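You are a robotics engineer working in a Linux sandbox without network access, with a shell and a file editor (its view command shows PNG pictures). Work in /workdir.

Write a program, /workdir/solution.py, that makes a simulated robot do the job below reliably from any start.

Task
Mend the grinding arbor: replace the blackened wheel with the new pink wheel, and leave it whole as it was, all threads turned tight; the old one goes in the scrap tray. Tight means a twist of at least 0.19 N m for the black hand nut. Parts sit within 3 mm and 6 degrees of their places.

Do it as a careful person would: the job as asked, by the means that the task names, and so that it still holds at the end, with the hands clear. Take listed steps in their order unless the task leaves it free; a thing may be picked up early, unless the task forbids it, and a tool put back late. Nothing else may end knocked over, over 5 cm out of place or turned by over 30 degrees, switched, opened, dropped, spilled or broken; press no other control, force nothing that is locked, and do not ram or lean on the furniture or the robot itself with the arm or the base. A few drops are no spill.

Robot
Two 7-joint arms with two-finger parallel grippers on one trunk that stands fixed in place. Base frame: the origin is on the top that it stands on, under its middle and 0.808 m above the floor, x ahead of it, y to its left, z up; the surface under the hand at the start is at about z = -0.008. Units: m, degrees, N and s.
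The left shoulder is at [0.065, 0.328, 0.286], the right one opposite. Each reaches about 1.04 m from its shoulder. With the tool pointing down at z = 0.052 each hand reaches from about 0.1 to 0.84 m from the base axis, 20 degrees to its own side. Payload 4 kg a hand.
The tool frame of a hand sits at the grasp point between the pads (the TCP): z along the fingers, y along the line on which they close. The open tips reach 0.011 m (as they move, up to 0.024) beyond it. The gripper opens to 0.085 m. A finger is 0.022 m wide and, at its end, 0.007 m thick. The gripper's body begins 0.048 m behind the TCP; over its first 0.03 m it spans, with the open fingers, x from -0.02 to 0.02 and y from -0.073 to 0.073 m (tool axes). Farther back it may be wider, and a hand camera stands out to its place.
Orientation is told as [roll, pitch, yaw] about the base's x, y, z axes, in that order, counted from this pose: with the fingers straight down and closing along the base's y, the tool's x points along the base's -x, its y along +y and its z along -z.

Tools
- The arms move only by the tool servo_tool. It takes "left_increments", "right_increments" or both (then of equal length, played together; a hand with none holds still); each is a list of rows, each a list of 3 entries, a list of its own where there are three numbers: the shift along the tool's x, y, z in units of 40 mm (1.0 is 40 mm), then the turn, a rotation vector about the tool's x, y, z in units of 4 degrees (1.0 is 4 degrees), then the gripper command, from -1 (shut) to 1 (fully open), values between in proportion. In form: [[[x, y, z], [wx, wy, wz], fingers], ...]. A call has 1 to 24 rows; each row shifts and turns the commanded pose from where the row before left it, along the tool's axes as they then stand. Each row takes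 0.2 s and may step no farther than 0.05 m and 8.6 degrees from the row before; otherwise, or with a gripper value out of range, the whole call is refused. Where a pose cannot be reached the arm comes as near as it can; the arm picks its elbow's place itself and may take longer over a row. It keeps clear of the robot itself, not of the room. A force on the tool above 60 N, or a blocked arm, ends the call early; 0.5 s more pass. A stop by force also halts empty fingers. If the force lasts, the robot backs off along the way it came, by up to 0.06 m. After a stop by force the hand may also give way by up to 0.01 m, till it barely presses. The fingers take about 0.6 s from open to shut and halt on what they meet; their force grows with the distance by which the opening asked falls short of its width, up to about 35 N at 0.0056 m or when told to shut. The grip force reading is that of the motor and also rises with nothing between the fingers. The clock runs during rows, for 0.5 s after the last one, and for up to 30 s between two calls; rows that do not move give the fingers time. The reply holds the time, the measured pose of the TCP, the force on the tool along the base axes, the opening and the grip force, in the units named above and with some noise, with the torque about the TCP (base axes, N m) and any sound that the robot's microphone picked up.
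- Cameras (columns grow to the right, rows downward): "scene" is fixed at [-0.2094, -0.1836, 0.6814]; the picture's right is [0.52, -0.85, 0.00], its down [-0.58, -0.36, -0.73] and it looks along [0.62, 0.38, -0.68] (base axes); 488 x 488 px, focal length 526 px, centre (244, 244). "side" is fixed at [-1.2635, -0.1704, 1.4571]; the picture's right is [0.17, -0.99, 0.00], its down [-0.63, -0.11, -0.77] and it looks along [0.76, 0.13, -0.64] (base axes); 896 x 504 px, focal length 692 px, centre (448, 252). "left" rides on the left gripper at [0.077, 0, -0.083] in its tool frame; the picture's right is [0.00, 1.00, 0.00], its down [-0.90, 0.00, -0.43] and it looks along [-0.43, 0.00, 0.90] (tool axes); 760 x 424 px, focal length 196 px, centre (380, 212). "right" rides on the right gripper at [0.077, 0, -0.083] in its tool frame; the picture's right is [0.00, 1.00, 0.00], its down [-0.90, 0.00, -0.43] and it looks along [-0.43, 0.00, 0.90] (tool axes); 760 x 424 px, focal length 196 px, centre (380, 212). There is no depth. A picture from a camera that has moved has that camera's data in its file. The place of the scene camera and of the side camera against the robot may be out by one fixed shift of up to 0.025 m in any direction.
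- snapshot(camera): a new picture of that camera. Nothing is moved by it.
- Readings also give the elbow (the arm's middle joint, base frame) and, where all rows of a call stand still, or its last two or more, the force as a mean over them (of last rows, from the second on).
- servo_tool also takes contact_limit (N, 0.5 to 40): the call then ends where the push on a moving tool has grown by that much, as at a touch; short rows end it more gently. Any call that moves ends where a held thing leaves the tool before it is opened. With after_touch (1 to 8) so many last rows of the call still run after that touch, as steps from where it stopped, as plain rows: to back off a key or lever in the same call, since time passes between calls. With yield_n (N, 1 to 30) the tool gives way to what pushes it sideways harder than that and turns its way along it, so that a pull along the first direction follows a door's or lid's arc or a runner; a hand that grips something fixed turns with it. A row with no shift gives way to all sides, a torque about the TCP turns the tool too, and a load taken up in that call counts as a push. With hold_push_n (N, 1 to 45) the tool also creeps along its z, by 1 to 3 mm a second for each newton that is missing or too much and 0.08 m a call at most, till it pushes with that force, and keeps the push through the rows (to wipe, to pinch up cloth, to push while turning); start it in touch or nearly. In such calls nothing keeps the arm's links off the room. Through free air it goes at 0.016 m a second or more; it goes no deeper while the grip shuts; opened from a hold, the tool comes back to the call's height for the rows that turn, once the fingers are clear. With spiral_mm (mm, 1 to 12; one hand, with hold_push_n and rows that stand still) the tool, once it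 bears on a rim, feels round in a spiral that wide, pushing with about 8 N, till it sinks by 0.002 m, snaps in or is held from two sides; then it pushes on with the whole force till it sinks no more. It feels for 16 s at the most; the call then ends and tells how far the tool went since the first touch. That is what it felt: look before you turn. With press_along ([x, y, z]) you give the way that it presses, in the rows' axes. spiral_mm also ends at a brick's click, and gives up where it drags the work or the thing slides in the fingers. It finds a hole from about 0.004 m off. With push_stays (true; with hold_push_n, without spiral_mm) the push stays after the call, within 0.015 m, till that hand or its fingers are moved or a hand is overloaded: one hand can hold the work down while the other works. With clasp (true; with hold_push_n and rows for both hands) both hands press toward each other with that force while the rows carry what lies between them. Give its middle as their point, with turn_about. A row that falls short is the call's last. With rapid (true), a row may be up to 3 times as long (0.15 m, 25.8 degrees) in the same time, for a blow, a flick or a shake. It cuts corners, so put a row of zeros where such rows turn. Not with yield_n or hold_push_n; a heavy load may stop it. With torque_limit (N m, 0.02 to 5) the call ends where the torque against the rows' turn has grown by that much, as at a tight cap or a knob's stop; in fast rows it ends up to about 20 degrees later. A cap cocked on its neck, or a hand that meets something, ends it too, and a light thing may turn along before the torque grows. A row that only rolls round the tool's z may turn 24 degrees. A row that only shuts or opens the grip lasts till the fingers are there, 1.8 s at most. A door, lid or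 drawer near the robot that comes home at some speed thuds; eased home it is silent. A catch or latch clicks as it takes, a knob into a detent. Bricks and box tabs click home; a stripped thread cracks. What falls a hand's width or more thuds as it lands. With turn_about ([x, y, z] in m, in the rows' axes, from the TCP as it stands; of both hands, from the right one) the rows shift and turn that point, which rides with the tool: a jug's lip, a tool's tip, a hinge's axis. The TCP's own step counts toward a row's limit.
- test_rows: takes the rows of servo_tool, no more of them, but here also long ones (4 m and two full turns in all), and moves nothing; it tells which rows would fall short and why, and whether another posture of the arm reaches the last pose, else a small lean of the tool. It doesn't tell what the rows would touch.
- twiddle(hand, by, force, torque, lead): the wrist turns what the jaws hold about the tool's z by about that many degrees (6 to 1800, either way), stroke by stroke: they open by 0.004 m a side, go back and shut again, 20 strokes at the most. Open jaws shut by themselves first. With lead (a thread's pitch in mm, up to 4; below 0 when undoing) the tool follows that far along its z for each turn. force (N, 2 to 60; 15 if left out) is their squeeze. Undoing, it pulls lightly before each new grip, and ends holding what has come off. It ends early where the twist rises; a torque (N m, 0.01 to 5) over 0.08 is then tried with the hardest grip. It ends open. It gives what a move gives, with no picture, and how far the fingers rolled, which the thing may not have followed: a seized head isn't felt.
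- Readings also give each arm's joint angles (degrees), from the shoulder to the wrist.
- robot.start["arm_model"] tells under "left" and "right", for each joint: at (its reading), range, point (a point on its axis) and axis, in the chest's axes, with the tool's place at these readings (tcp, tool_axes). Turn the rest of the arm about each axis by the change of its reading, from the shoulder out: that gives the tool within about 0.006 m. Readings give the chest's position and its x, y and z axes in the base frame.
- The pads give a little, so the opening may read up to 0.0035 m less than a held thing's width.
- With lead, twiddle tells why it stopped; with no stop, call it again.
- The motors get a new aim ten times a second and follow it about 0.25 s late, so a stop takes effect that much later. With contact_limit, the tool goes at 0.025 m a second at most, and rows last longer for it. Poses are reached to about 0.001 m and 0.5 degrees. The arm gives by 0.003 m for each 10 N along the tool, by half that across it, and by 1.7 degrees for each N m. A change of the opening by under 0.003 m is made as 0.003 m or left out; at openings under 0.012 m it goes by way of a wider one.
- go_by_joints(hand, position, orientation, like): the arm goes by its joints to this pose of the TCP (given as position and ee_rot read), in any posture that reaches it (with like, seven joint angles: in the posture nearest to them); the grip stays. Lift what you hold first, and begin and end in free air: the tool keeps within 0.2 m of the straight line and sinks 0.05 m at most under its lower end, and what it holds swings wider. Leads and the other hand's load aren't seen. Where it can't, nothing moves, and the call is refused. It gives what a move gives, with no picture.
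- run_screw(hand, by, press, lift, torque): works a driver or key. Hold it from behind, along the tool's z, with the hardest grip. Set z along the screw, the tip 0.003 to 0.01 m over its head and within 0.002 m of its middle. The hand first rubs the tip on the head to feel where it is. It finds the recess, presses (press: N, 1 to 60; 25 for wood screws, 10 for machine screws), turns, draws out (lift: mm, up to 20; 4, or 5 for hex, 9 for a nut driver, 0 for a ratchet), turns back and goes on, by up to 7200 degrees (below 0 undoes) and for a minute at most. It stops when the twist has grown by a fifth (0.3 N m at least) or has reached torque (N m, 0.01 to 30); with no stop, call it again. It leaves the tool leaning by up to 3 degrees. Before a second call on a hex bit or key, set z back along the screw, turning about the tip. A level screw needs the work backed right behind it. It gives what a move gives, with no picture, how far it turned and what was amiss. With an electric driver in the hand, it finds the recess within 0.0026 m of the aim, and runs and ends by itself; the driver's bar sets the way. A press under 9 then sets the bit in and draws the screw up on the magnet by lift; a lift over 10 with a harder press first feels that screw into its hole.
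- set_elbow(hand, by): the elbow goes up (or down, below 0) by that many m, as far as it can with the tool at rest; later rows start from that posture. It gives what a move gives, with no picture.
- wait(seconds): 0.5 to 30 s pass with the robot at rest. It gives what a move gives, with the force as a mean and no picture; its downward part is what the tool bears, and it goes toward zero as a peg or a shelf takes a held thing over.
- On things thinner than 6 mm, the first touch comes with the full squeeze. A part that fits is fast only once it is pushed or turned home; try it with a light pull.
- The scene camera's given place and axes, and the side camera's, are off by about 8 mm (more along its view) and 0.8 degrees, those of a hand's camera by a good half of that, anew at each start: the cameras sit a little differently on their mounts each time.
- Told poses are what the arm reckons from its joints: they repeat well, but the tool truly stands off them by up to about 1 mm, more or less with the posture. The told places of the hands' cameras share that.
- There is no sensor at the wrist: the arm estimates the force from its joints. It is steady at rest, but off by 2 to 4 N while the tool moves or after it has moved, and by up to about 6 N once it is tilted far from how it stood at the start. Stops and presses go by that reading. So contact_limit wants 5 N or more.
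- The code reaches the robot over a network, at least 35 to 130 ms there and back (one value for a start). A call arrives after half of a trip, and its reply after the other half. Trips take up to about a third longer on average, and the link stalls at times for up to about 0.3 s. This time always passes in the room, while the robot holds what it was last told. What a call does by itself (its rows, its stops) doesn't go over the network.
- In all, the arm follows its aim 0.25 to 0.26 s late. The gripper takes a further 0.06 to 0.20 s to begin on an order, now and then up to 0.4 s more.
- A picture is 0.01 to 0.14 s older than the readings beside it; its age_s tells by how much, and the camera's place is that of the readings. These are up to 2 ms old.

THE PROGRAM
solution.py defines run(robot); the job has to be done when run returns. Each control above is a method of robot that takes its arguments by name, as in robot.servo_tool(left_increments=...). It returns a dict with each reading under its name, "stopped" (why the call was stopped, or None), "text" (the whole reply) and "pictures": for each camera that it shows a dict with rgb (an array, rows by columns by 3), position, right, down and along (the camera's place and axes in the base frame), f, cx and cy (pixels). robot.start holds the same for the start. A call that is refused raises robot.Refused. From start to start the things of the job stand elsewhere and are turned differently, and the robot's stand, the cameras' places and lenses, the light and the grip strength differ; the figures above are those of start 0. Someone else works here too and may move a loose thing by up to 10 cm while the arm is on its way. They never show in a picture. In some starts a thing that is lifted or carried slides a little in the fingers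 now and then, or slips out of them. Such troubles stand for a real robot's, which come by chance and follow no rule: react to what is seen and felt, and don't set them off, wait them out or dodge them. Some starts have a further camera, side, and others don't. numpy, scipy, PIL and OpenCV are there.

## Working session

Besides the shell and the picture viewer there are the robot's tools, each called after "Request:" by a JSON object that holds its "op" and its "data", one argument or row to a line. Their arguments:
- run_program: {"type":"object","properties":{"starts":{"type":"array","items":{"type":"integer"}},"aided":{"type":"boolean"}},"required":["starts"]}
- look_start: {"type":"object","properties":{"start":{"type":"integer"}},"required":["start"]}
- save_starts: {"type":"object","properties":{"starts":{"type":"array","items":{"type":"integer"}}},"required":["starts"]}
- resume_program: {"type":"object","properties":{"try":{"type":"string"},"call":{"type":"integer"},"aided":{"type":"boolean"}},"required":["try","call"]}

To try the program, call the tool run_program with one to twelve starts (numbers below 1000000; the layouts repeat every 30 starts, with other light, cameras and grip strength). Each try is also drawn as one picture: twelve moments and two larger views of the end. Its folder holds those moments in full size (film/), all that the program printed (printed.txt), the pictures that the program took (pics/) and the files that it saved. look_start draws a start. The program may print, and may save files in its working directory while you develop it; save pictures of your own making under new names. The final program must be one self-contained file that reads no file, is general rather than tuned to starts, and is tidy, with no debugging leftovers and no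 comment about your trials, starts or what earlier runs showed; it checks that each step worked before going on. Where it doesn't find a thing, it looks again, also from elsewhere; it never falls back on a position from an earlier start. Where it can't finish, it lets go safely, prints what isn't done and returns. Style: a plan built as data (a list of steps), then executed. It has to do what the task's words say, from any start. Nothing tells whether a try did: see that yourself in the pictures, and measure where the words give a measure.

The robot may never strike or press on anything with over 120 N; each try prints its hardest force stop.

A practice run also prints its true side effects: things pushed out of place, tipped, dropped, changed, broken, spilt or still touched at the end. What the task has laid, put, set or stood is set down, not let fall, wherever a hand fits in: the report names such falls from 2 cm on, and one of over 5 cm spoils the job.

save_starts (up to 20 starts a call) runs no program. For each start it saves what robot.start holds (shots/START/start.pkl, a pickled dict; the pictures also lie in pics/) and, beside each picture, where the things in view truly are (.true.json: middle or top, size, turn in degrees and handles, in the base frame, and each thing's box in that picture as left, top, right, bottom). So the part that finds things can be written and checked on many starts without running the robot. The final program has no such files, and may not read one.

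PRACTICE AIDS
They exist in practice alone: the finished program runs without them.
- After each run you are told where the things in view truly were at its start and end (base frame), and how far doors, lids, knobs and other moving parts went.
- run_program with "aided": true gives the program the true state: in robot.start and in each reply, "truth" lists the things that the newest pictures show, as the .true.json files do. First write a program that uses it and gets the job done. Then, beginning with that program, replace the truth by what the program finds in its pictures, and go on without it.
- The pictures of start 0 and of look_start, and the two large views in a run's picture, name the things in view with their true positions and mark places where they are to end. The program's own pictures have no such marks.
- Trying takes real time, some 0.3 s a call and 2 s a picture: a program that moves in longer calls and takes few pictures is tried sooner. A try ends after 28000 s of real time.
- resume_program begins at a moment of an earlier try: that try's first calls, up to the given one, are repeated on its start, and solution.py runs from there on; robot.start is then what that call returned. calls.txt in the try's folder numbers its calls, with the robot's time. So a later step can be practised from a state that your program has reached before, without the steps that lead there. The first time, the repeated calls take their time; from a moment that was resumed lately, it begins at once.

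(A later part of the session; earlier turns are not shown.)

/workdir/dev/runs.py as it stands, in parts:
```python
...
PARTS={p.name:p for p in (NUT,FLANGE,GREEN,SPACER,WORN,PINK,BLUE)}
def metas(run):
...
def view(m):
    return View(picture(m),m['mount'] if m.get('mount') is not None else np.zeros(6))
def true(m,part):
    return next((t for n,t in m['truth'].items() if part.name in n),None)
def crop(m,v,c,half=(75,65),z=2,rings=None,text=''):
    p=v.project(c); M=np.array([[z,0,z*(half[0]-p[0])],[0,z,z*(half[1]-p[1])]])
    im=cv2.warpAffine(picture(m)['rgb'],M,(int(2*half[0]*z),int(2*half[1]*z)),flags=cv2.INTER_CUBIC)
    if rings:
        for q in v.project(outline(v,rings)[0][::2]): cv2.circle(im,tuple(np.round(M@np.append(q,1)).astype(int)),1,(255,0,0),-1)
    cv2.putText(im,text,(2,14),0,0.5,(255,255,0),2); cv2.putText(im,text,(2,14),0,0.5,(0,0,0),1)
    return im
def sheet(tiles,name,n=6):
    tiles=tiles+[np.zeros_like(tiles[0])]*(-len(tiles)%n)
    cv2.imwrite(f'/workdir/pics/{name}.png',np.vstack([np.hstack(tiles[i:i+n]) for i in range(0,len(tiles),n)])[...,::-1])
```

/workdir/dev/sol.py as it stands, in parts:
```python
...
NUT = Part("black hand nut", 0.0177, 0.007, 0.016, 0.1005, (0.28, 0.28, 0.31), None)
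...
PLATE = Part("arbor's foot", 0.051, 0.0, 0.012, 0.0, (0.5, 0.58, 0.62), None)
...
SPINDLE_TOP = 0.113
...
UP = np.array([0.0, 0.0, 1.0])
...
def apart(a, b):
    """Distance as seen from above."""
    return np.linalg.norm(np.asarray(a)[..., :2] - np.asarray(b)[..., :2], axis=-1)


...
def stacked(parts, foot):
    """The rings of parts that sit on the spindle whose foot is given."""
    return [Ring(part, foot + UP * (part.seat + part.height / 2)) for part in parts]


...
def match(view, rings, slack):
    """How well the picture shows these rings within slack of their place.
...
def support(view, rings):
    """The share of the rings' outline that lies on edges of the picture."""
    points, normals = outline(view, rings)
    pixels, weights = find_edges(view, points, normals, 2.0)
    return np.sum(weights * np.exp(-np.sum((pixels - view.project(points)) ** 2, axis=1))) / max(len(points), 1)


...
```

Request:
{"op": "run_program", "data": {
  "starts": [33,34,35,36,37,38,39,41,43,49,56,59],
  "aided": true
}}

```text
start 33: the program ran to its end; ended at 740 s after 496 calls; force stops 0; side effects: none; picture: runs/015_start33/film.png
truly, at the start (base frame, m): pink wheel middle [0.836, 0.056, 0.001], turned 132.0 degrees; wide brass spacer middle [0.492, -0.017, 0.06], turned 177.0 degrees; thin green wheel middle [0.492, -0.017, 0.073], turned 177.0 degrees; steel flange middle [0.492, -0.017, 0.085], turned 177.0 degrees; black hand nut middle [0.492, -0.017, 0.099], turned 177.0 degrees; blackened wheel middle [0.492, -0.017, 0.043], turned 177.0 degrees; scrap top [0.204, 0.024, -0.005], turned 180.0 degrees; leaflet middle [0.471, -0.288, 0.123], turned -180.0 degrees; scrap tray middle [0.204, 0.024, 0.006], turned 180.0 degrees
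truly, at the end (base frame, m): pink wheel middle [0.492, -0.017, 0.043], turned 137.0 degrees; wide brass spacer middle [0.492, -0.017, 0.06], turned 178.0 degrees; thin green wheel middle [0.492, -0.017, 0.073], turned 177.0 degrees; steel flange middle [0.492, -0.017, 0.085], turned 177.0 degrees; black hand nut middle [0.492, -0.017, 0.099], turned -152.0 degrees; blackened wheel middle [0.203, 0.026, 0.005], turned 96.0 degrees; scrap top [0.204, 0.024, -0.005], turned 180.0 degrees; leaflet middle [0.471, -0.288, 0.123], turned -180.0 degrees
The arbor is mended and the blackened wheel is in the scrap tray.
calls 496 real 644s cpu 12s

start 34: the program ran to its end; ended at 903 s after 610 calls; force stops 0; side effects: none; picture: runs/015_start34/film.png
truly, at the start (base frame, m): pink wheel middle [0.201, 0.181, 0.002], turned 51.0 degrees; wide brass spacer middle [0.247, 0.091, 0.061], turned -75.0 degrees; thin green wheel middle [0.247, 0.091, 0.074], turned -75.0 degrees; steel flange middle [0.247, 0.091, 0.086], turned -75.0 degrees; black hand nut middle [0.247, 0.091, 0.1], turned -75.0 degrees; blackened wheel middle [0.247, 0.091, 0.044], turned -75.0 degrees; scrap top [0.242, -0.216, -0.004], turned -49.0 degrees; leaflet middle [0.537, 0.154, 0.124], turned -68.0 degrees; scrap tray middle [0.242, -0.216, 0.007], turned -49.0 degrees; coarse blue wheel middle [0.233, 0.367, 0.0], turned -75.0 degrees
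truly, at the end (base frame, m): pink wheel middle [0.247, 0.091, 0.044], turned 57.0 degrees; wide brass spacer middle [0.247, 0.091, 0.061], turned -8.0 degrees; thin green wheel middle [0.247, 0.091, 0.074], turned -119.0 degrees; steel flange middle [0.247, 0.091, 0.086], turned -75.0 degrees; black hand nut middle [0.247, 0.091, 0.1], turned -40.0 degrees; blackened wheel middle [0.242, -0.215, 0.006], turned -141.0 degrees; scrap top [0.242, -0.216, -0.004], turned -49.0 degrees
While trying to take off the spacer: the brass spacer slipped out of the fingers.
While trying to take off the spacer: the brass spacer slipped out of the fingers.
While trying to put on the pink wheel: the pink wheel slipped out of the fingers.
The arbor is mended and the blackened wheel is in the scrap tray.
calls 610 real 748s cpu 13s

start 35: the program ran to its end; ended at 769 s after 535 calls; force stops 0; side effects: none; picture: runs/015_start35/film.png
truly, at the start (base frame, m): pink wheel middle [0.627, -0.102, 0.004], turned -139.0 degrees; wide brass spacer middle [0.508, -0.074, 0.063], turned 169.0 degrees; thin green wheel middle [0.508, -0.074, 0.076], turned 169.0 degrees; steel flange middle [0.508, -0.074, 0.088], turned 169.0 degrees; black hand nut middle [0.508, -0.074, 0.103], turned 169.0 degrees; blackened wheel middle [0.508, -0.074, 0.046], turned 169.0 degrees; scrap top [0.33, 0.003, -0.002], turned 156.0 degrees; leaflet middle [0.441, -0.34, 0.127], turned 156.0 degrees; scrap tray middle [0.33, 0.003, 0.009], turned 156.0 degrees; coarse blue wheel middle [0.761, -0.186, 0.002], turned 169.0 degrees
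truly, at the end (base frame, m): pink wheel middle [0.508, -0.074, 0.046], turned -155.0 degrees; wide brass spacer middle [0.508, -0.074, 0.063], turned -54.0 degrees; thin green wheel middle [0.508, -0.074, 0.076], turned 170.0 degrees; steel flange middle [0.507, -0.074, 0.088], turned 170.0 degrees; black hand nut middle [0.508, -0.074, 0.103], turned -52.0 degrees; blackened wheel middle [0.329, 0.003, 0.008], turned 170.0 degrees; scrap top [0.33, 0.003, -0.002], turned 156.0 degrees; leaflet middle [0.441, -0.34, 0.127], turned 156.0 degrees
While trying to put the spacer back: the brass spacer slipped out of the fingers.
While trying to put the flange back: the steel flange has shifted in the fingers and needs a new grasp.
The arbor is mended and the blackened wheel is in the scrap tray.
calls 535 real 674s cpu 11s

start 36: the program ran to its end; ended at 716 s after 474 calls; force stops 0; side effects: none; picture: runs/015_start36/film.png
truly, at the start (base frame, m): pink wheel middle [0.326, 0.281, 0.002], turned 127.0 degrees; wide brass spacer middle [0.281, 0.123, 0.061], turned -124.0 degrees; thin green wheel middle [0.281, 0.123, 0.074], turned -124.0 degrees; steel flange middle [0.281, 0.123, 0.086], turned -124.0 degrees; black hand nut middle [0.281, 0.123, 0.1], turned -124.0 degrees; blackened wheel middle [0.281, 0.123, 0.044], turned -124.0 degrees; scrap top [0.194, -0.089, -0.004], turned -123.0 degrees; leaflet middle [0.607, 0.09, 0.125], turned -128.0 degrees; coarse blue wheel middle [0.482, 0.312, 0.0], turned -124.0 degrees; scrap tray middle [0.194, -0.089, 0.007], turned -123.0 degrees
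truly, at the end (base frame, m): pink wheel middle [0.281, 0.123, 0.044], turned 144.0 degrees; wide brass spacer middle [0.28, 0.123, 0.061], turned 71.0 degrees; thin green wheel middle [0.281, 0.123, 0.074], turned -19.0 degrees; steel flange middle [0.28, 0.123, 0.086], turned 176.0 degrees; black hand nut middle [0.281, 0.123, 0.1], turned 86.0 degrees; blackened wheel middle [0.194, -0.09, 0.006], turned -81.0 degrees; scrap top [0.194, -0.089, -0.004], turned -123.0 degrees
The arbor is mended and the blackened wheel is in the scrap tray.
calls 474 real 641s cpu 11s

start 37: the program ran to its end; ended at 845 s after 529 calls; force stops 0; side effects: none; picture: runs/015_start37/film.png
truly, at the start (base frame, m): pink wheel middle [0.525, 0.387, 0.005], turned 102.0 degrees; thin green wheel middle [0.4, 0.378, 0.077], turned -129.0 degrees; steel flange middle [0.4, 0.378, 0.089], turned -129.0 degrees; black hand nut middle [0.4, 0.378, 0.103], turned -129.0 degrees; blackened wheel middle [0.4, 0.378, 0.047], turned -129.0 degrees; scrap top [0.213, 0.166, -0.001], turned -103.0 degrees; coarse blue wheel middle [0.616, 0.55, 0.003], turned -129.0 degrees; scrap tray middle [0.213, 0.166, 0.01], turned -103.0 degrees; leaflet middle [0.671, 0.183, 0.127], turned -116.0 degrees
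truly, at the end (base frame, m): pink wheel middle [0.4, 0.378, 0.047], turned 65.0 degrees; wide brass spacer middle [0.4, 0.378, 0.064], turned -129.0 degrees; thin green wheel middle [0.4, 0.378, 0.077], turned -128.0 degrees; steel flange middle [0.4, 0.377, 0.089], turned -129.0 degrees; black hand nut middle [0.4, 0.378, 0.103], turned -91.0 degrees; blackened wheel middle [0.212, 0.165, 0.009], turned 178.0 degrees; scrap top [0.213, 0.166, -0.001], turned -103.0 degrees
The arbor is mended and the blackened wheel is in the scrap tray.
calls 529 real 682s cpu 11s

start 38: the program ran to its end; ended at 841 s after 543 calls; force stops 0; side effects: none; picture: runs/015_start38/film.png
truly, at the start (base frame, m): pink wheel middle [0.941, 0.104, 0.006], turned 2.0 degrees; wide brass spacer middle [0.542, 0.009, 0.065], turned 178.0 degrees; thin green wheel middle [0.542, 0.009, 0.078], turned 178.0 degrees; steel flange middle [0.542, 0.009, 0.09], turned 178.0 degrees; black hand nut middle [0.542, 0.009, 0.105], turned 178.0 degrees; blackened wheel middle [0.542, 0.009, 0.048], turned 178.0 degrees; scrap top [0.262, 0.015, 0.0], turned -146.0 degrees; leaflet middle [0.599, -0.286, 0.129], turned -173.0 degrees; scrap tray middle [0.262, 0.015, 0.011], turned -146.0 degrees
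truly, at the end (base frame, m): pink wheel middle [0.542, 0.009, 0.048], turned -32.0 degrees; thin green wheel middle [0.542, 0.008, 0.078], turned 173.0 degrees; steel flange middle [0.542, 0.009, 0.09], turned 179.0 degrees; black hand nut middle [0.542, 0.009, 0.105], turned -37.0 degrees; blackened wheel middle [0.26, 0.015, 0.01], turned 123.0 degrees; scrap top [0.262, 0.015, 0.0], turned -146.0 degrees; leaflet middle [0.599, -0.286, 0.129], turned -173.0 degrees
While trying to put the spacer back: the brass spacer has shifted in the fingers and needs a new grasp.
The arbor is mended and the blackened wheel is in the scrap tray.
calls 543 real 708s cpu 12s

start 39: the program ran to its end; ended at 1109 s after 631 calls; force stops 2, the hardest at 93 N; side effects: none; picture: runs/015_start39/film.png
truly, at the start (base frame, m): pink wheel middle [0.789, 0.085, 0.009], turned -49.0 degrees; thin green wheel middle [0.575, -0.027, 0.081], turned 178.0 degrees; steel flange middle [0.575, -0.027, 0.093], turned 178.0 degrees; black hand nut middle [0.575, -0.027, 0.108], turned 178.0 degrees; blackened wheel middle [0.575, -0.027, 0.051], turned 178.0 degrees; scrap top [0.36, 0.066, 0.003], turned 176.0 degrees; leaflet middle [0.505, -0.232, 0.132], turned 169.0 degrees; scrap tray middle [0.36, 0.066, 0.014], turned 176.0 degrees
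truly, at the end (base frame, m): pink wheel middle [0.789, 0.085, 0.009], turned -49.0 degrees; wide brass spacer middle [0.575, -0.027, 0.068], turned 177.0 degrees; thin green wheel middle [0.475, -0.067, 0.005], turned -177.0 degrees; steel flange middle [0.615, 0.112, 0.005], turned 171.0 degrees; black hand nut middle [0.515, 0.093, 0.007], turned 154.0 degrees; blackened wheel middle [0.575, -0.027, 0.051], turned 177.0 degrees; scrap top [0.36, 0.066, 0.003], turned 176.0 degrees
While trying to take off the spacer: the brass spacer is not on the spindle.
While trying to take off the spacer: the brass spacer is nowhere to be seen.
While trying to take off the spacer: the brass spacer is nowhere to be seen.
While trying to take off the spacer: the brass spacer is nowhere to be seen.
While trying to take off the spacer: the right hand did not get where it was sent.
While trying to take off the spacer: the right hand did not get where it was sent.
Not done: take off the spacer; put the blackened wheel in the scrap tray; put on the pink wheel; put the spacer back; put the green wheel back; put the flange back; start the hand nut on its thread; turn the hand nut tight; take the hands away.
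calls 631 real 751s cpu 23s

start 41: the program ran to its end; ended at 838 s after 563 calls; force stops 0; side effects: none; picture: runs/015_start41/film.png
truly, at the start (base frame, m): pink wheel middle [0.353, -0.006, 0.004], turned 137.0 degrees; wide brass spacer middle [0.513, -0.022, 0.063], turned 2.0 degrees; thin green wheel middle [0.513, -0.022, 0.076], turned 2.0 degrees; steel flange middle [0.513, -0.022, 0.088], turned 2.0 degrees; black hand nut middle [0.513, -0.022, 0.102], turned 2.0 degrees; blackened wheel middle [0.513, -0.022, 0.046], turned 2.0 degrees; scrap top [0.723, -0.024, -0.002], turned 42.0 degrees; leaflet middle [0.602, 0.191, 0.126], turned 0.0 degrees; coarse blue wheel middle [0.241, 0.029, 0.002], turned 2.0 degrees
truly, at the end (base frame, m): pink wheel middle [0.513, -0.022, 0.046], turned 156.0 degrees; wide brass spacer middle [0.513, -0.021, 0.063], turned 40.0 degrees; thin green wheel middle [0.513, -0.022, 0.076], turned 46.0 degrees; steel flange middle [0.513, -0.021, 0.088], turned 17.0 degrees; black hand nut middle [0.513, -0.022, 0.102], turned 8.0 degrees; blackened wheel middle [0.724, -0.025, 0.008], turned -48.0 degrees; scrap top [0.723, -0.024, -0.002], turned 42.0 degrees; leaflet middle [0.602, 0.191, 0.126], turned 0.0 degrees
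While trying to put the spacer back: the brass spacer slipped out of the fingers.
While trying to put the spacer back: the brass spacer has shifted in the fingers and needs a new grasp.
The arbor is mended and the blackened wheel is in the scrap tray.
calls 563 real 715s cpu 12s

start 43: the program ran to its end; ended at 809 s after 540 calls; force stops 0; side effects: none; picture: runs/015_start43/film.png
truly, at the start (base frame, m): pink wheel middle [0.283, 0.055, 0.001], turned -179.0 degrees; thin green wheel middle [0.457, 0.032, 0.073], turned 10.0 degrees; steel flange middle [0.457, 0.032, 0.085], turned 10.0 degrees; black hand nut middle [0.457, 0.032, 0.099], turned 10.0 degrees; blackened wheel middle [0.457, 0.032, 0.043], turned 10.0 degrees; scrap top [0.717, -0.029, -0.005], turned 34.0 degrees; leaflet middle [0.461, 0.294, 0.123], turned 26.0 degrees; coarse blue wheel middle [0.181, 0.042, -0.001], turned 10.0 degrees
truly, at the end (base frame, m): pink wheel middle [0.457, 0.032, 0.043], turned 89.0 degrees; wide brass spacer middle [0.457, 0.032, 0.06], turned 10.0 degrees; thin green wheel middle [0.457, 0.032, 0.073], turned -110.0 degrees; steel flange middle [0.458, 0.032, 0.085], turned 11.0 degrees; black hand nut middle [0.457, 0.032, 0.099], turned 18.0 degrees; blackened wheel middle [0.717, -0.029, 0.005], turned -37.0 degrees; scrap top [0.717, -0.029, -0.005], turned 34.0 degrees; leaflet middle [0.461, 0.294, 0.123], turned 26.0 degrees
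While trying to take off the spacer: the brass spacer slipped out of the fingers.
While trying to put the blackened wheel in the scrap tray: the blackened wheel slipped out of the fingers.
The arbor is mended and the blackened wheel is in the scrap tray.
calls 540 real 704s cpu 12s

start 49: the program ran to its end; ended at 417 s after 262 calls; force stops 0; side effects: none; picture: runs/015_start49/film.png
truly, at the start (base frame, m): pink wheel middle [0.17, 0.319, 0.004], turned 51.0 degrees; thin green wheel middle [0.237, 0.095, 0.076], turned -80.0 degrees; steel flange middle [0.237, 0.095, 0.088], turned -80.0 degrees; black hand nut middle [0.237, 0.095, 0.103], turned -80.0 degrees; blackened wheel middle [0.237, 0.095, 0.046], turned -80.0 degrees; scrap top [0.311, -0.181, -0.002], turned -105.0 degrees; leaflet middle [0.499, 0.264, 0.127], turned -76.0 degrees; coarse blue wheel middle [0.25, 0.371, 0.002], turned -80.0 degrees; scrap tray middle [0.311, -0.181, 0.009], turned -105.0 degrees
truly, at the end (base frame, m): pink wheel middle [0.17, 0.319, 0.004], turned 51.0 degrees; wide brass spacer middle [0.397, -0.046, 0.001], turned -88.0 degrees; thin green wheel middle [0.357, 0.055, 0.0], turned -87.0 degrees; steel flange middle [0.298, -0.024, 0.0], turned -87.0 degrees; black hand nut middle [0.178, -0.025, 0.002], turned -128.0 degrees; blackened wheel middle [0.311, -0.18, 0.008], turned -72.0 degrees; scrap top [0.311, -0.181, -0.002], turned -105.0 degrees
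While trying to put on the pink wheel: the right hand finds no way to its place.
While trying to put on the pink wheel: the right hand finds no way to its place.
While trying to put on the pink wheel: the right hand finds no way to its place.
While trying to put on the pink wheel: the right hand finds no way to its place.
While trying to put on the pink wheel: the right hand finds no way to its place.
While trying to put on the pink wheel: the right hand finds no way to its place.
Not done: put on the pink wheel; put the spacer back; put the green wheel back; put the flange back; start the hand nut on its thread; turn the hand nut tight; take the hands away.
calls 262 real 383s cpu 9s

start 56: the program ran to its end; ended at 720 s after 477 calls; force stops 0; side effects: none; picture: runs/015_start56/film.png
truly, at the start (base frame, m): pink wheel middle [0.268, 0.319, 0.001], turned -14.0 degrees; wide brass spacer middle [0.242, 0.21, 0.06], turned -93.0 degrees; thin green wheel middle [0.242, 0.21, 0.073], turned -93.0 degrees; steel flange middle [0.242, 0.21, 0.085], turned -93.0 degrees; black hand nut middle [0.242, 0.21, 0.1], turned -93.0 degrees; blackened wheel middle [0.242, 0.21, 0.043], turned -93.0 degrees; scrap top [0.176, -0.063, -0.005], turned -77.0 degrees; leaflet middle [0.511, 0.185, 0.124], turned -85.0 degrees; scrap tray middle [0.176, -0.063, 0.006], turned -77.0 degrees; coarse blue wheel middle [0.315, 0.477, -0.001], turned -93.0 degrees
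truly, at the end (base frame, m): pink wheel middle [0.242, 0.21, 0.043], turned 13.0 degrees; wide brass spacer middle [0.242, 0.21, 0.06], turned -167.0 degrees; thin green wheel middle [0.242, 0.21, 0.073], turned -93.0 degrees; steel flange middle [0.242, 0.21, 0.085], turned -78.0 degrees; black hand nut middle [0.242, 0.21, 0.1], turned -56.0 degrees; blackened wheel middle [0.176, -0.064, 0.005], turned 1.0 degrees; scrap top [0.176, -0.063, -0.005], turned -77.0 degrees
The arbor is mended and the blackened wheel is in the scrap tray.
calls 477 real 609s cpu 11s

start 59: the program ran to its end; ended at 919 s after 602 calls; force stops 0; side effects: none; picture: runs/015_start59/film.png
truly, at the start (base frame, m): pink wheel middle [0.573, -0.071, 0.009], turned 51.0 degrees; wide brass spacer middle [0.546, 0.076, 0.068], turned 7.0 degrees; thin green wheel middle [0.546, 0.076, 0.081], turned 7.0 degrees; steel flange middle [0.546, 0.076, 0.093], turned 7.0 degrees; black hand nut middle [0.546, 0.076, 0.107], turned 7.0 degrees; blackened wheel middle [0.546, 0.076, 0.051], turned 7.0 degrees; scrap top [0.801, 0.006, 0.003], turned 21.0 degrees; leaflet middle [0.511, 0.306, 0.131], turned 14.0 degrees; coarse blue wheel middle [0.271, 0.102, 0.007], turned 7.0 degrees
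truly, at the end (base frame, m): pink wheel middle [0.546, 0.077, 0.051], turned 120.0 degrees; wide brass spacer middle [0.546, 0.076, 0.068], turned 95.0 degrees; thin green wheel middle [0.546, 0.077, 0.081], turned 6.0 degrees; steel flange middle [0.546, 0.077, 0.093], turned 7.0 degrees; black hand nut middle [0.546, 0.076, 0.107], turned -16.0 degrees; blackened wheel middle [0.803, 0.008, 0.013], turned -49.0 degrees; scrap top [0.801, 0.006, 0.003], turned 21.0 degrees; leaflet middle [0.511, 0.306, 0.131], turned 14.0 degrees
While trying to put the blackened wheel in the scrap tray: the right hand finds no way to its place.
The arbor is mended and the blackened wheel is in the scrap tray.
calls 602 real 764s cpu 12s
```

```bash
cd /workdir && grep -n -m1 -B14 -A3 SETBACK runs/015_start39/log.txt | cut -c1-200; echo ...; grep -n -B7 -A3 'SETBACK.*did not get' runs/015_start39/log.txt | cut -c1-330
```

```text
202-182 292s l take_off/lay_aside/set_down/probe [-99.6 -40.7 23.4] [0.2 0.3 149.8] F [0.8 -0.3 -0.3] Tz -0.13 w 55.9 g 40 [39 54 -8 78 9 49 -20] TOUCH
203-183 293s l take_off/lay_aside/set_down/set_jaws [-99.7 -40.7 23.4] [0.2 0.3 149.8] F [0.8 -0.7 -0.8] Tz -0.13 w 65.9 g 0 [39 54 -8 78 9 49 -20]
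204-184 294s l take_off/lay_aside/set_down/move/follow [-100.8 -40.2 68.6] [-0.1 0. 150.3] F [0.9 -0.2 -0.3] Tz -0.06 w 65.9 g 0 [39 50 -9 76 8 55 -20]
205-===== take off the spacer
206-186 297s l take_off/lift_off/rise_on_spindle/go/follow [-0.1 -0.3 170.8] [-0.2 0.1 145.5] F [-1.1 0.4 -0.7] Tz -0.10 w 65.9 g 0 [31 50 -10 54 8 76 -4]
207-187 298s l take_off/lift_off/rise_on_spindle/look/rest [-0.1 -0.3 171. ] [-0.1 0.1 145.5] F [-1. 0.5 -0.7] Tz -0.10 w 65.9 g 0 [31 50 -10 54 8 76 -4]
208-188 SNAP left take_off/lift_off/rise_on_spindle/look
209-> rise_on_spindle 13.0
210-189 299s l take_off/lift_off/reach_round/set_jaws [-0.1 -0.3 170.8] [-0.1 0.1 145.5] F [-1. 0.4 -0.7] Tz -0.10 w 48.1 g 0 [31 50 -10 54 8 76 -4]
211-191 301s l take_off/lift_off/reach_round/go/follow [-0.2 -0.3 162.7] [-0.2 0.1 145.2] F [0.7 -1. 0.7] Tz -0.04 w 48.1 g 0 [31 51 -10 55 8 75 -4]
212-192 302s l take_off/lift_off/reach_round/move/follow [0. 0.5 153.4] [-0.2 0.1 145.2] F [0.6 -0.6 0.1] Tz -0.06 w 48.1 g 0 [31 51 -10 56 8 73 -4]
213-193 305s l take_off/lift_off/reach_round/probe [0.2 0.3 104. ] [-0.2 0. 145.2] F [1.5 -0.9 -0.2] Tz -0.01 w 48.1 g 0 [31 54 -9 60 8 67 -5]
214-194 306s l take_off/lift_off/reach_round/move/follow [-0.2 -0. 100.1] [0.2 -0.3 145.2] F [-0.2 0.1 -0.5] Tz 0.08 w 48.1 g 0 [30 54 -10 60 8 67 -4]
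215-195 308s l take_off/lift_off/grip_on_spindle/shut_on/set_jaws [0.1 -0.2 101. ] [0.1 -0.2 145.1] F [2.1 -0.1 0.9] Tz -0.38 w 15.7 g 41 [30 54 -10 60 8 67 -4]
216:!!!!! SETBACK the brass spacer is not on the spindle
217-196 309s l recover/set_jaws [-0.1 0.1 99.9] [0.1 -0.4 145.1] F [-0.8 0.1 -0.3] Tz -0.04 w 85.3 g 0 [30 54 -10 59 8 67 -4]
218-197 312s l recover/probe [-0.1 -0.1 140.3] [0.2 -0.3 145.1] F [1.1 0. -0.3] Tz -0.11 w 85.3 g 0 [30 52 -10 56 8 72 -4]
219-> stance_for ('left', 0)
...
666-616 1089s r take_off/pick_up/locate/examine/look_at/look_down/go/follow [-379. -578. 157.9] [-0.1 0.1 -165.3] F [-0.5 0.7 0.4] Tz -0.05 w 85.3 g 0 [-47 13 20 125 -7 43 86]
667-617 1091s r take_off/pick_up/locate/examine/look_at/look_down/go/follow [-378.4 -578.2 158.2] [-0.1 0. -165.3] F [-0.4 0.8 0.5] Tz -0.05 w 85.3 g 0 [-47 13 20 125 -6 43 86]
668-618 1092s r take_off/pick_up/locate/examine/look_at/look_down/look/rest [-378.4 -578.2 158.2] [-0.1 0. -165.3] F [-0.3 0.7 0.5] Tz -0.05 w 85.3 g 0 [-47 13 20 125 -6 43 86]
669-619 SNAP right take_off/pick_up/locate/examine/look_at/look_down/look
670-> sightings []
671-> stance_for ('right', 55)
672-621 1095s r take_off/pick_up/locate/examine/look_at/look_down/go/follow [-337.7 -406.4 15.7] [0. 42.4 -119. ] F [-0.2 1.9 3. ] Tz -0.14 w 85.3 g 0 [-95 54 -26 134 -18 27 153] stopped in row 12 (right hand): the force on the tool passed its limit at 60 N (the readings are from after the stop); the commanded pose is now the me
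673:!!!!! SETBACK the right hand did not get where it was sent
674-622 1096s r recover/set_jaws [-337.7 -406.4 15.7] [0. 42.4 -119. ] F [-0.3 1.8 3.2] Tz -0.15 w 85.3 g 0 [-95 54 -26 134 -18 27 153]
675-623 1098s r recover/probe [-337.7 -407.4 55.7] [0. 42.3 -119.1] F [-1. 4.5 -1.5] Tz -0.47 w 85.3 g 0 [-96 47 -28 135 -19 34 150]
676-> stance_for ('right', 55)
677-625 1101s r take_off/pick_up/locate/examine/look_at/look_down/go/follow [-333. -378.9 15.5] [0.4 51.2 -108.8] F [-1.4 0. 2.9] Tz -0.32 w 86.1 g 2 [-92 61 -27 128 -13 36 153] stopped in row 6 (right hand): the force on the tool passed its limit at 93 N (the readings are from after the stop); the commanded pose is now the meas
678:!!!!! SETBACK the right hand did not get where it was sent
679-626 1102s r recover/set_jaws [-332.5 -379.9 16.2] [0.4 51.2 -109. ] F [-1.4 2.3 -2.2] Tz -0.38 w 85.3 g 0 [-92 61 -27 128 -13 36 153]
680-627 1104s r recover/probe [-333.2 -380. 56.3] [-0.2 50.9 -109.5] F [-0.3 3.3 -3.6] Tz -0.16 w 85.3 g 0 [-93 54 -29 130 -14 41 150]
681-628 1105s r give_up/set_jaws [-333.2 -379.9 56.1] [-0.2 50.9 -109.5] F [-0.2 3.3 -3.7] Tz -0.15 w 85.3 g 0 [-93 54 -29 130 -14 41 150]
```

```bash
cd /workdir && grep -n -m1 -B8 -A3 SETBACK runs/015_start49/log.txt | cut -c1-260; echo ...; grep -n -m1 -B14 -A12 'SETBACK' runs/015_start59/log.txt | cut -c1-260; for d in runs/015_*; do echo -n "$d: "; grep -E 'shut_on' $d/log.txt | sed -E 's/.* w ([0-9.]+) g ([0-9]+).*/\1/' | tr '\n' ' ' | sed -E 's/(35\.[0-9] )+/N /g'; echo; done
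```

```text
253-> find_tray (0.92, (([310.9, -180.3, -6. ]), 75))
254-> tray_cover 0.98
255-===== put on the pink wheel
256-> stance_for ('right', -15)
257-233 374s l put_on/present/pick_up/locate/examine/look_at/look_down/go/park/follow [195.8 363.4 338.2] [0.2 0.1 178.8] F [1.6 -2.3 -0.5] Tz 0.08 w 66.0 g 0 [10 13 38 90 -8 80 29]
258-234 378s l put_on/present/pick_up/locate/examine/look_at/look_down/go/park/follow [-60.1 545.1 426.1] [-0.1 0.1 -155.2] F [1.3 -0.1 -1. ] Tz 0.32 w 66.0 g 0 [-18 2 54 85 -1 94 47]
259-235 378s r put_on/present/pick_up/locate/examine/look_at/look_down/go/rise [-63.5 -735.5 425. ] [0. 0. 155.2] F [-0.1 2.1 2.5] Tz -0.08 w 85.3 g 0 [-25 2 47 85 -1 94 48]
260-236 382s r put_on/present/pick_up/locate/examine/look_at/look_down/go/unfold [122.8 -294.5 425.9] [0.3 0. -90. ] F [2.3 0.6 1.2] Tz 0.02 w 85.3 g 0 [22 2 -2 84 0 94 67]
261:!!!!! SETBACK the right hand finds no way to its place
262-237 382s r recover/set_jaws [123. -294.9 425.9] [0.3 0.1 -90.1] F [2.3 0.7 1.3] Tz 0.01 w 85.3 g 0 [22 2 -2 84 0 94 67]
263-238 385s r recover/probe [122.7 -295.1 465.8] [-0.4 0.1 -90.1] F [1.6 0.5 1.3] Tz -0.04 w 85.3 g 0 [21 3 -2 76 0 102 67]
264-> stance_for ('right', -15)
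...
271-246 393s r scrap/pick_up/probe [-178.2 -145.1 24.7] [0.4 30. -74.7] F [-0.6 -0.4 0.6] Tz 0.13 w 74.0 g 0 [-3 48 -29 122 -35 15 122]
272-247 394s r scrap/pick_up/rest [-178.2 -145.1 24.7] [0.4 30. -74.7] F [-0.6 -0.3 0.6] Tz 0.12 w 74.0 g 0 [-3 48 -29 122 -35 15 122]
273-248 396s r scrap/pick_up/shut_on/set_jaws [-178.1 -145.6 24.8] [0.4 30. -74.7] F [-0.3 -0.1 0.4] Tz 0.12 w 56.0 g 40 [-3 48 -29 122 -35 15 122]
274-249 397s r scrap/pick_up/take_up/sight_load/look/rest [-178.1 -145.6 24.8] [0.4 30. -74.7] F [-0.1 -0.2 0.4] Tz 0.13 w 56.0 g 40 [-3 48 -29 122 -35 15 122]
275-250 SNAP right scrap/pick_up/take_up/sight_load/look
276-> sight_load -1.25
277-251 398s r scrap/pick_up/move/follow [-178.4 -145.7 53.9] [0.1 29.9 -75. ] F [-0.6 1.2 -1. ] Tz -0.14 w 56.0 g 40 [-1 42 -27 122 -36 21 121]
278-253 402s r scrap/inspect_tray/look_down/go/follow [147.1 -255.5 212.7] [0.1 30.1 -120.1] F [-1.8 1.2 -2.1] Tz -0.18 w 56.0 g 40 [1 40 -2 75 -31 52 74]
279-254 404s r scrap/inspect_tray/look_down/look/rest [147.1 -255.5 212.7] [0.1 30.1 -120.1] F [-1.8 1.2 -2.1] Tz -0.17 w 56.0 g 40 [1 40 -2 75 -31 52 74]
280-255 SNAP right scrap/inspect_tray/look_down/look
281-> find_tray (0.65, (([801.5, 8.5, -2.5]), 22))
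282-> tray_cover 0.0
283-256 406s r scrap/set_down/go/rise [147.1 -256.4 422.5] [0.1 30.1 -120.2] F [0.1 0.7 -1.6] Tz 0.05 w 56.0 g 40 [2 36 2 43 -26 85 57]
284-257 408s r scrap/set_down/go/unfold [-186.6 -276.5 421.8] [-0.2 -0.1 -89.9] F [2.1 0.2 1.1] Tz 0.04 w 56.0 g 40 [18 2 -5 84 0 94 67]
285:!!!!! SETBACK the right hand finds no way to its place
286-258 411s r recover/probe [-185.7 -276.8 462. ] [-0.1 0. -90. ] F [1.2 -0.4 -0.9] Tz -0.06 w 56.0 g 39 [18 3 -5 76 0 102 67]
287-> stance_for ('left', 30)
288-260 415s r scrap/lay_aside/set_down/go/follow [-176.8 -145.1 70.7] [0.4 29.9 -74.9] F [-0.2 -1.7 -1.2] Tz -0.04 w 56.0 g 40 [5 37 -17 122 -46 28 129]
289-261 416s r scrap/lay_aside/set_down/move/follow [-177.2 -145.8 63.5] [0.4 29.9 -74.9] F [0.4 -0.8 -0.6] Tz 0.12 w 56.0 g 40 [5 39 -18 122 -47 26 130]
290-262 420s r scrap/lay_aside/set_down/probe [-177.8 -145.8 24.6] [0.4 30. -74.9] F [-0.8 -0.3 -0.7] Tz -0.06 w 56.0 g 40 [2 45 -21 122 -51 20 137] TOUCH
291-263 421s r scrap/lay_aside/set_down/set_jaws [-177.8 -145.8 24.6] [-0.2 29.9 -75.2] F [-1. 0.2 -0.7] Tz -0.06 w 65.6 g 0 [3 45 -20 122 -50 20 136]
292-264 422s r scrap/lay_aside/set_down/move/follow [-178.2 -145.7 69.9] [0.4 30. -74.9] F [-0.5 -0.3 -2.4] Tz -0.01 w 65.6 g 0 [5 37 -17 122 -47 27 129]
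293-> stance_for ('left', 30)
294-266 428s r scrap/pick_up/locate/examine/look_at/look_down/go/park/follow [-300.3 -689.7 379.9] [0.2 3.6 170.7] F [0.1 1. 0.1] Tz -0.16 w 65.6 g 0 [-25 1 35 93 -3 84 51]
295-267 430s r scrap/pick_up/locate/examine/look_at/look_down/go/park/follow [-372.4 -716.3 422.4] [0. -0.2 155.1] F [2.5 1.2 0. ] Tz -0.05 w 65.6 g 0 [-31 2 41 84 -1 94 47]
296-269 435s l scrap/pick_up/locate/examine/look_at/look_down/go/follow [-273.3 -141. 15.5] [-0.1 29.7 180. ] F [0.2 -0.3 0.6] Tz 0.22 w 85.3 g 0 [101 48 28 117 32 16 -113]
297-270 436s l scrap/pick_up/locate/examine/look_at/look_down/look/rest [-273.2 -140.8 15.6] [-0.1 29.7 180. ] F [0.3 -0.3 0.7] Tz 0.23 w 85.3 g 0 [101 48 28 117 32 16 -113]
runs/015_start33: N 41.6 55.5 N 55.5 56.0 56.0 N 55.5 41.6 N 
runs/015_start34: N 41.6 55.6 N 37.6 36.0 55.6 55.6 55.6 55.6 36.0 55.6 41.6 N 
runs/015_start35: N 41.8 56.1 36.0 55.5 55.5 36.0 N 55.5 41.8 41.5 N 
runs/015_start36: N 41.4 55.5 N 55.5 55.5 N 55.5 41.4 N 
runs/015_start37: N 42.1 56.2 N 56.2 56.2 56.2 N 56.2 42.1 N 
runs/015_start38: N 42.0 56.1 36.0 56.1 56.1 56.1 36.0 N 56.1 42.0 N 
runs/015_start39: N 42.1 55.9 15.7 
runs/015_start41: N 41.9 56.0 36.0 56.0 56.0 56.0 36.0 N 56.0 41.9 N 
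runs/015_start43: N 42.0 56.0 36.1 36.1 56.0 55.7 55.7 56.0 36.1 56.0 42.0 N 
runs/015_start49: N 42.2 56.1 36.0 56.1 
runs/015_start56: N 42.0 56.0 36.0 56.0 56.0 36.0 56.0 42.0 N 
runs/015_start59: N 42.0 56.0 36.0 56.0 56.0 55.5 55.5 36.0 56.0 42.0 N 
```

```bash
cd /workdir/dev && cat > t_rise2.py <<'EOF'
from runs import *
tiles=[]
for run in sorted(os.listdir('/workdir/runs')):
  if not run.startswith(tuple(sys.argv[1:])): continue
  out=[]
  for m in metas(run):
    if 'rise_on_spindle' in m['where'] and m['stack'][-1]!=NUT.name:
        part=PARTS[m['stack'][-1]]; v=view(m); foot=m['foot']; t=true(m,part)
        lower=[PARTS[n] for n in m['stack'][:-1]]
        below=stacked(lower[-1:],foot)
        rises=np.arange(0,SPINDLE_TOP-part.seat+0.002,0.001)
        S=np.array([support(v,below+stacked([part],foot+r*UP)) for r in rises])
        tr=(t[0][2]-foot[2]-part.seat-part.height/2)*1000 if t and apart(t[0],foot)<0.01 else np.nan
        k=4+S[4:].argmax()
        out.append(f"{part.name.split()[-2][:3]} t{tr:.0f} {S[:3].max():.2f} {k}:{S[k]:.2f}")
        if S[k]>S[:3].max()-0.05 or not abs(tr)<2: tiles.append(crop(m,v,foot+UP*(part.seat+0.02),half=(60,60),z=2.5,text=run[9:]+' '+out[-1]))
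  print(run[9:],' | '.join(out))
if tiles: sheet(tiles[:10],'rise2',5)
EOF
python t_rise2.py 015
```

```text
33 ste t1 0.66 11:0.59 | gre t1 0.85 4:0.36 | bra t1 0.62 12:0.60 | bla t1 0.65 4:0.45 | pin t1 0.84 4:0.67 | bra t1 0.71 4:0.69 | gre t1 0.85 4:0.38 | ste t1 0.62 10:0.56
34 ste t1 0.64 11:0.56 | gre t1 0.88 4:0.52 | bra t1 0.61 4:0.58 | bla tnan 0.63 4:0.46 | pin tnan 0.87 4:0.47 | bra t1 0.82 4:0.80 | gre t1 0.87 4:0.35 | ste t1 0.63 12:0.54
35 ste t1 0.67 11:0.55 | gre t1 0.93 4:0.35 | bra t1 0.70 11:0.64 | bla t1 0.74 4:0.43 | pin t1 0.88 4:0.47 | bra tnan 0.81 16:0.71 | gre t1 0.89 4:0.29 | ste t1 0.66 10:0.55
36 ste t1 0.68 11:0.61 | gre t1 0.87 4:0.41 | bra t1 0.57 4:0.58 | bla t1 0.40 4:0.31 | pin t1 0.84 4:0.51 | bra t1 0.73 4:0.73 | gre t1 0.86 4:0.43 | ste t1 0.62 11:0.51
37 ste t1 0.75 9:0.61 | gre t1 0.89 4:0.43 | bra t1 0.75 13:0.69 | bla t1 0.81 4:0.52 | pin t1 0.88 4:0.52 | bra t1 0.83 13:0.73 | gre t1 0.89 4:0.36 | ste t1 0.68 11:0.55
38 ste t1 0.69 10:0.61 | gre t1 0.90 4:0.40 | bra t1 0.65 12:0.62 | bla t1 0.74 4:0.49 | pin t1 0.85 4:0.66 | bra t1 0.83 4:0.74 | gre t1 0.90 4:0.40 | ste t1 0.65 11:0.55
39 ste t0 0.66 4:0.62 | gre t0 0.87 4:0.51 | bra t0 0.57 13:0.62
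41 ste t1 0.64 12:0.53 | gre t1 0.86 4:0.55 | bra t1 0.52 14:0.45 | bla t1 0.61 4:0.43 | pin t1 0.86 4:0.69 | bra t1 0.79 4:0.74 | gre t1 0.87 4:0.54 | ste t1 0.54 4:0.43
43 ste t0 0.60 11:0.56 | gre t0 0.91 4:0.34 | bra t0 0.59 15:0.55 | bra t0 0.59 14:0.52 | bla t0 0.75 4:0.49 | bla t0 0.68 4:0.49 | pin t0 0.81 4:0.55 | bra t0 0.76 4:0.70 | gre t0 0.86 4:0.46 | ste t0 0.59 4:0.48
49 ste t0 0.67 11:0.58 | gre t0 0.89 4:0.40 | bra t0 0.46 14:0.48 | bla t0 0.56 4:0.40
56 ste t0 0.66 4:0.59 | gre t0 0.90 4:0.64 | bra t0 0.62 4:0.64 | bla t0 0.76 4:0.58 | pin t0 0.88 4:0.76 | bra t0 0.75 4:0.73 | gre t0 0.88 4:0.51 | ste t0 0.57 11:0.52
59 ste t2 0.69 12:0.56 | gre t2 0.91 4:0.36 | bra t2 0.52 14:0.43 | bla t2 0.54 4:0.34 | pin t2 0.82 4:0.50 | bra t2 0.79 14:0.71 | gre t2 0.89 4:0.38 | ste t2 0.59 4:0.46
```

View /workdir/pics/rise2.png

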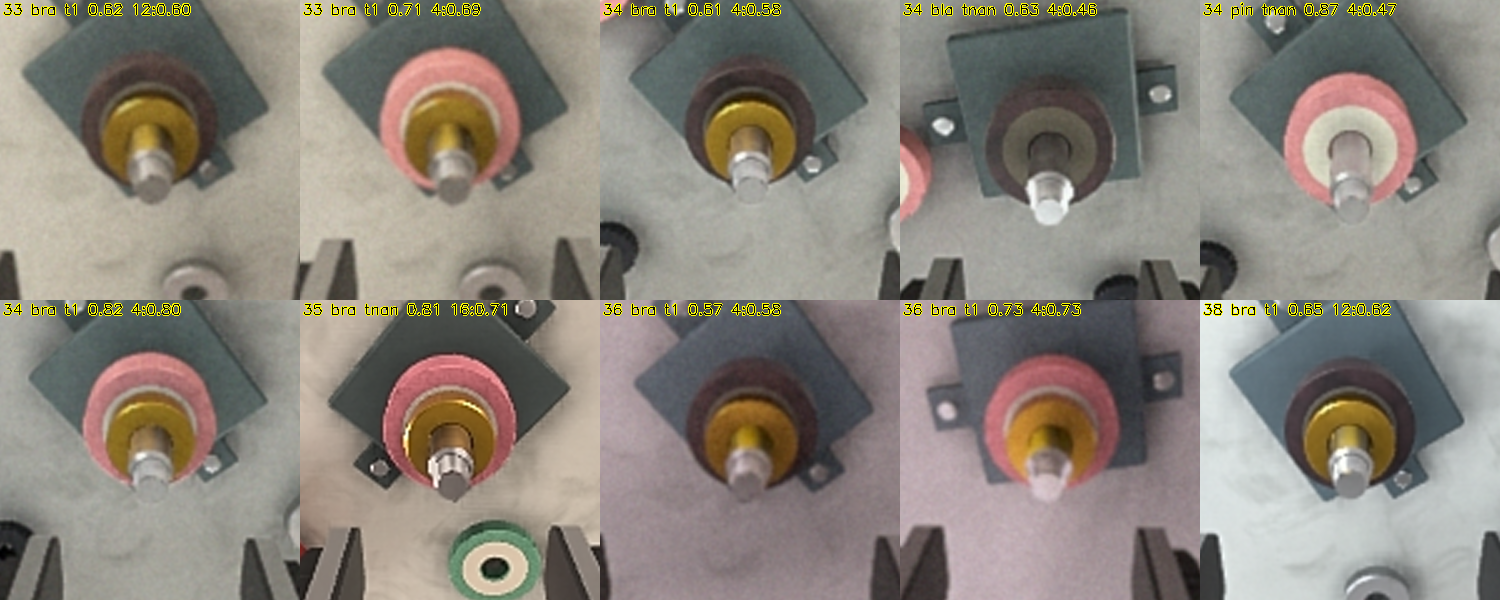

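```bash
cd /workdir/dev && cat > t_rise3.py <<'EOF'
from runs import *
res={}
for run in sorted(os.listdir('/workdir/runs')):
  if not run.startswith(tuple(sys.argv[1:])): continue
  for m in metas(run):
    if 'rise_on_spindle' in m['where'] and m['stack'][-1]!=NUT.name:
        part=PARTS[m['stack'][-1]]; v=view(m); foot=m['foot']
        lower=[PARTS[n] for n in m['stack'][:-1]]
        below=stacked(lower[-1:] or [PLATE],foot)
        rises=np.arange(-0.001,SPINDLE_TOP-part.seat+0.002,0.001)
        face=part._replace(height=1e-4,seat=part.seat+part.height)
        A=np.array([support(v,stacked([part],foot+r*UP)) for r in rises])
        B=np.array([support(v,stacked([face],foot+r*UP)) for r in rises])
        C=np.array([match(v,below+stacked([part],foot+r*UP),0.0005)[0] for r in rises])
        for n,S in dict(A=A,B=B,AB=(A+B)/2,C=C,ABC=(A+B)/2+C).items():
            res.setdefault((part.name,n),[]).append((S[:4].max(),S[:4].max()-S[6:].max(),S.argmax()-1))
for k,v in sorted(res.items()):
    v=np.array(v); print(k,len(v),f'score min {v[:,0].min():.2f} med {np.median(v[:,0]):.2f} margin min {v[:,1].min():.2f} med {np.median(v[:,1]):.2f} arg {v[:,2].min():.0f}..{v[:,2].max():.0f}')
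EOF
python t_rise3.py 013 014 015
```

```text
('blackened wheel', 'A') 26 score min 0.40 med 0.70 margin min 0.15 med 0.28 arg 0..1
('blackened wheel', 'AB') 26 score min 0.41 med 0.70 margin min 0.15 med 0.28 arg 0..1
('blackened wheel', 'ABC') 26 score min 1.08 med 1.41 margin min 0.16 med 0.29 arg 0..1
('blackened wheel', 'B') 26 score min 0.42 med 0.69 margin min 0.15 med 0.28 arg 0..1
('blackened wheel', 'C') 26 score min 0.62 med 0.71 margin min -0.00 med 0.01 arg -1..5
('brass spacer', 'A') 36 score min 0.46 med 0.63 margin min -0.14 med 0.08 arg 0..15
('brass spacer', 'AB') 36 score min 0.54 med 0.69 margin min 0.09 med 0.24 arg -1..2
('brass spacer', 'ABC') 36 score min 1.19 med 1.29 margin min 0.10 med 0.25 arg -1..2
('brass spacer', 'B') 36 score min 0.61 med 0.75 margin min 0.16 med 0.33 arg -1..1
('brass spacer', 'C') 36 score min 0.51 med 0.63 margin min -0.01 med 0.00 arg -1..6
('pink wheel', 'A') 10 score min 0.81 med 0.85 margin min 0.25 med 0.38 arg 0..2
('pink wheel', 'AB') 10 score min 0.77 med 0.82 margin min 0.21 med 0.35 arg 0..2
('pink wheel', 'ABC') 10 score min 1.53 med 1.59 margin min 0.21 med 0.36 arg 0..2
('pink wheel', 'B') 10 score min 0.73 med 0.79 margin min 0.18 med 0.34 arg 0..2
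('pink wheel', 'C') 10 score min 0.73 med 0.80 margin min -0.00 med 0.00 arg 2..4
('steel flange', 'A') 40 score min 0.42 med 0.56 margin min 0.01 med 0.18 arg -1..4
('steel flange', 'AB') 40 score min 0.51 med 0.67 margin min 0.11 med 0.30 arg -1..1
('steel flange', 'ABC') 40 score min 0.79 med 0.96 margin min 0.11 med 0.30 arg -1..1
('steel flange', 'B') 40 score min 0.56 med 0.82 margin min 0.25 med 0.40 arg -1..1
('steel flange', 'C') 40 score min 0.16 med 0.33 margin min -0.19 med 0.01 arg -1..27
('thin green wheel', 'A') 36 score min 0.83 med 0.89 margin min 0.43 med 0.56 arg -1..2
('thin green wheel', 'AB') 36 score min 0.78 med 0.85 margin min 0.39 med 0.54 arg -1..2
('thin green wheel', 'ABC') 36 score min 1.26 med 1.34 margin min 0.39 med 0.58 arg -1..2
('thin green wheel', 'B') 36 score min 0.74 med 0.81 margin min 0.35 med 0.51 arg -1..2
('thin green wheel', 'C') 36 score min 0.41 med 0.50 margin min 0.00 med 0.03 arg -1..4
```

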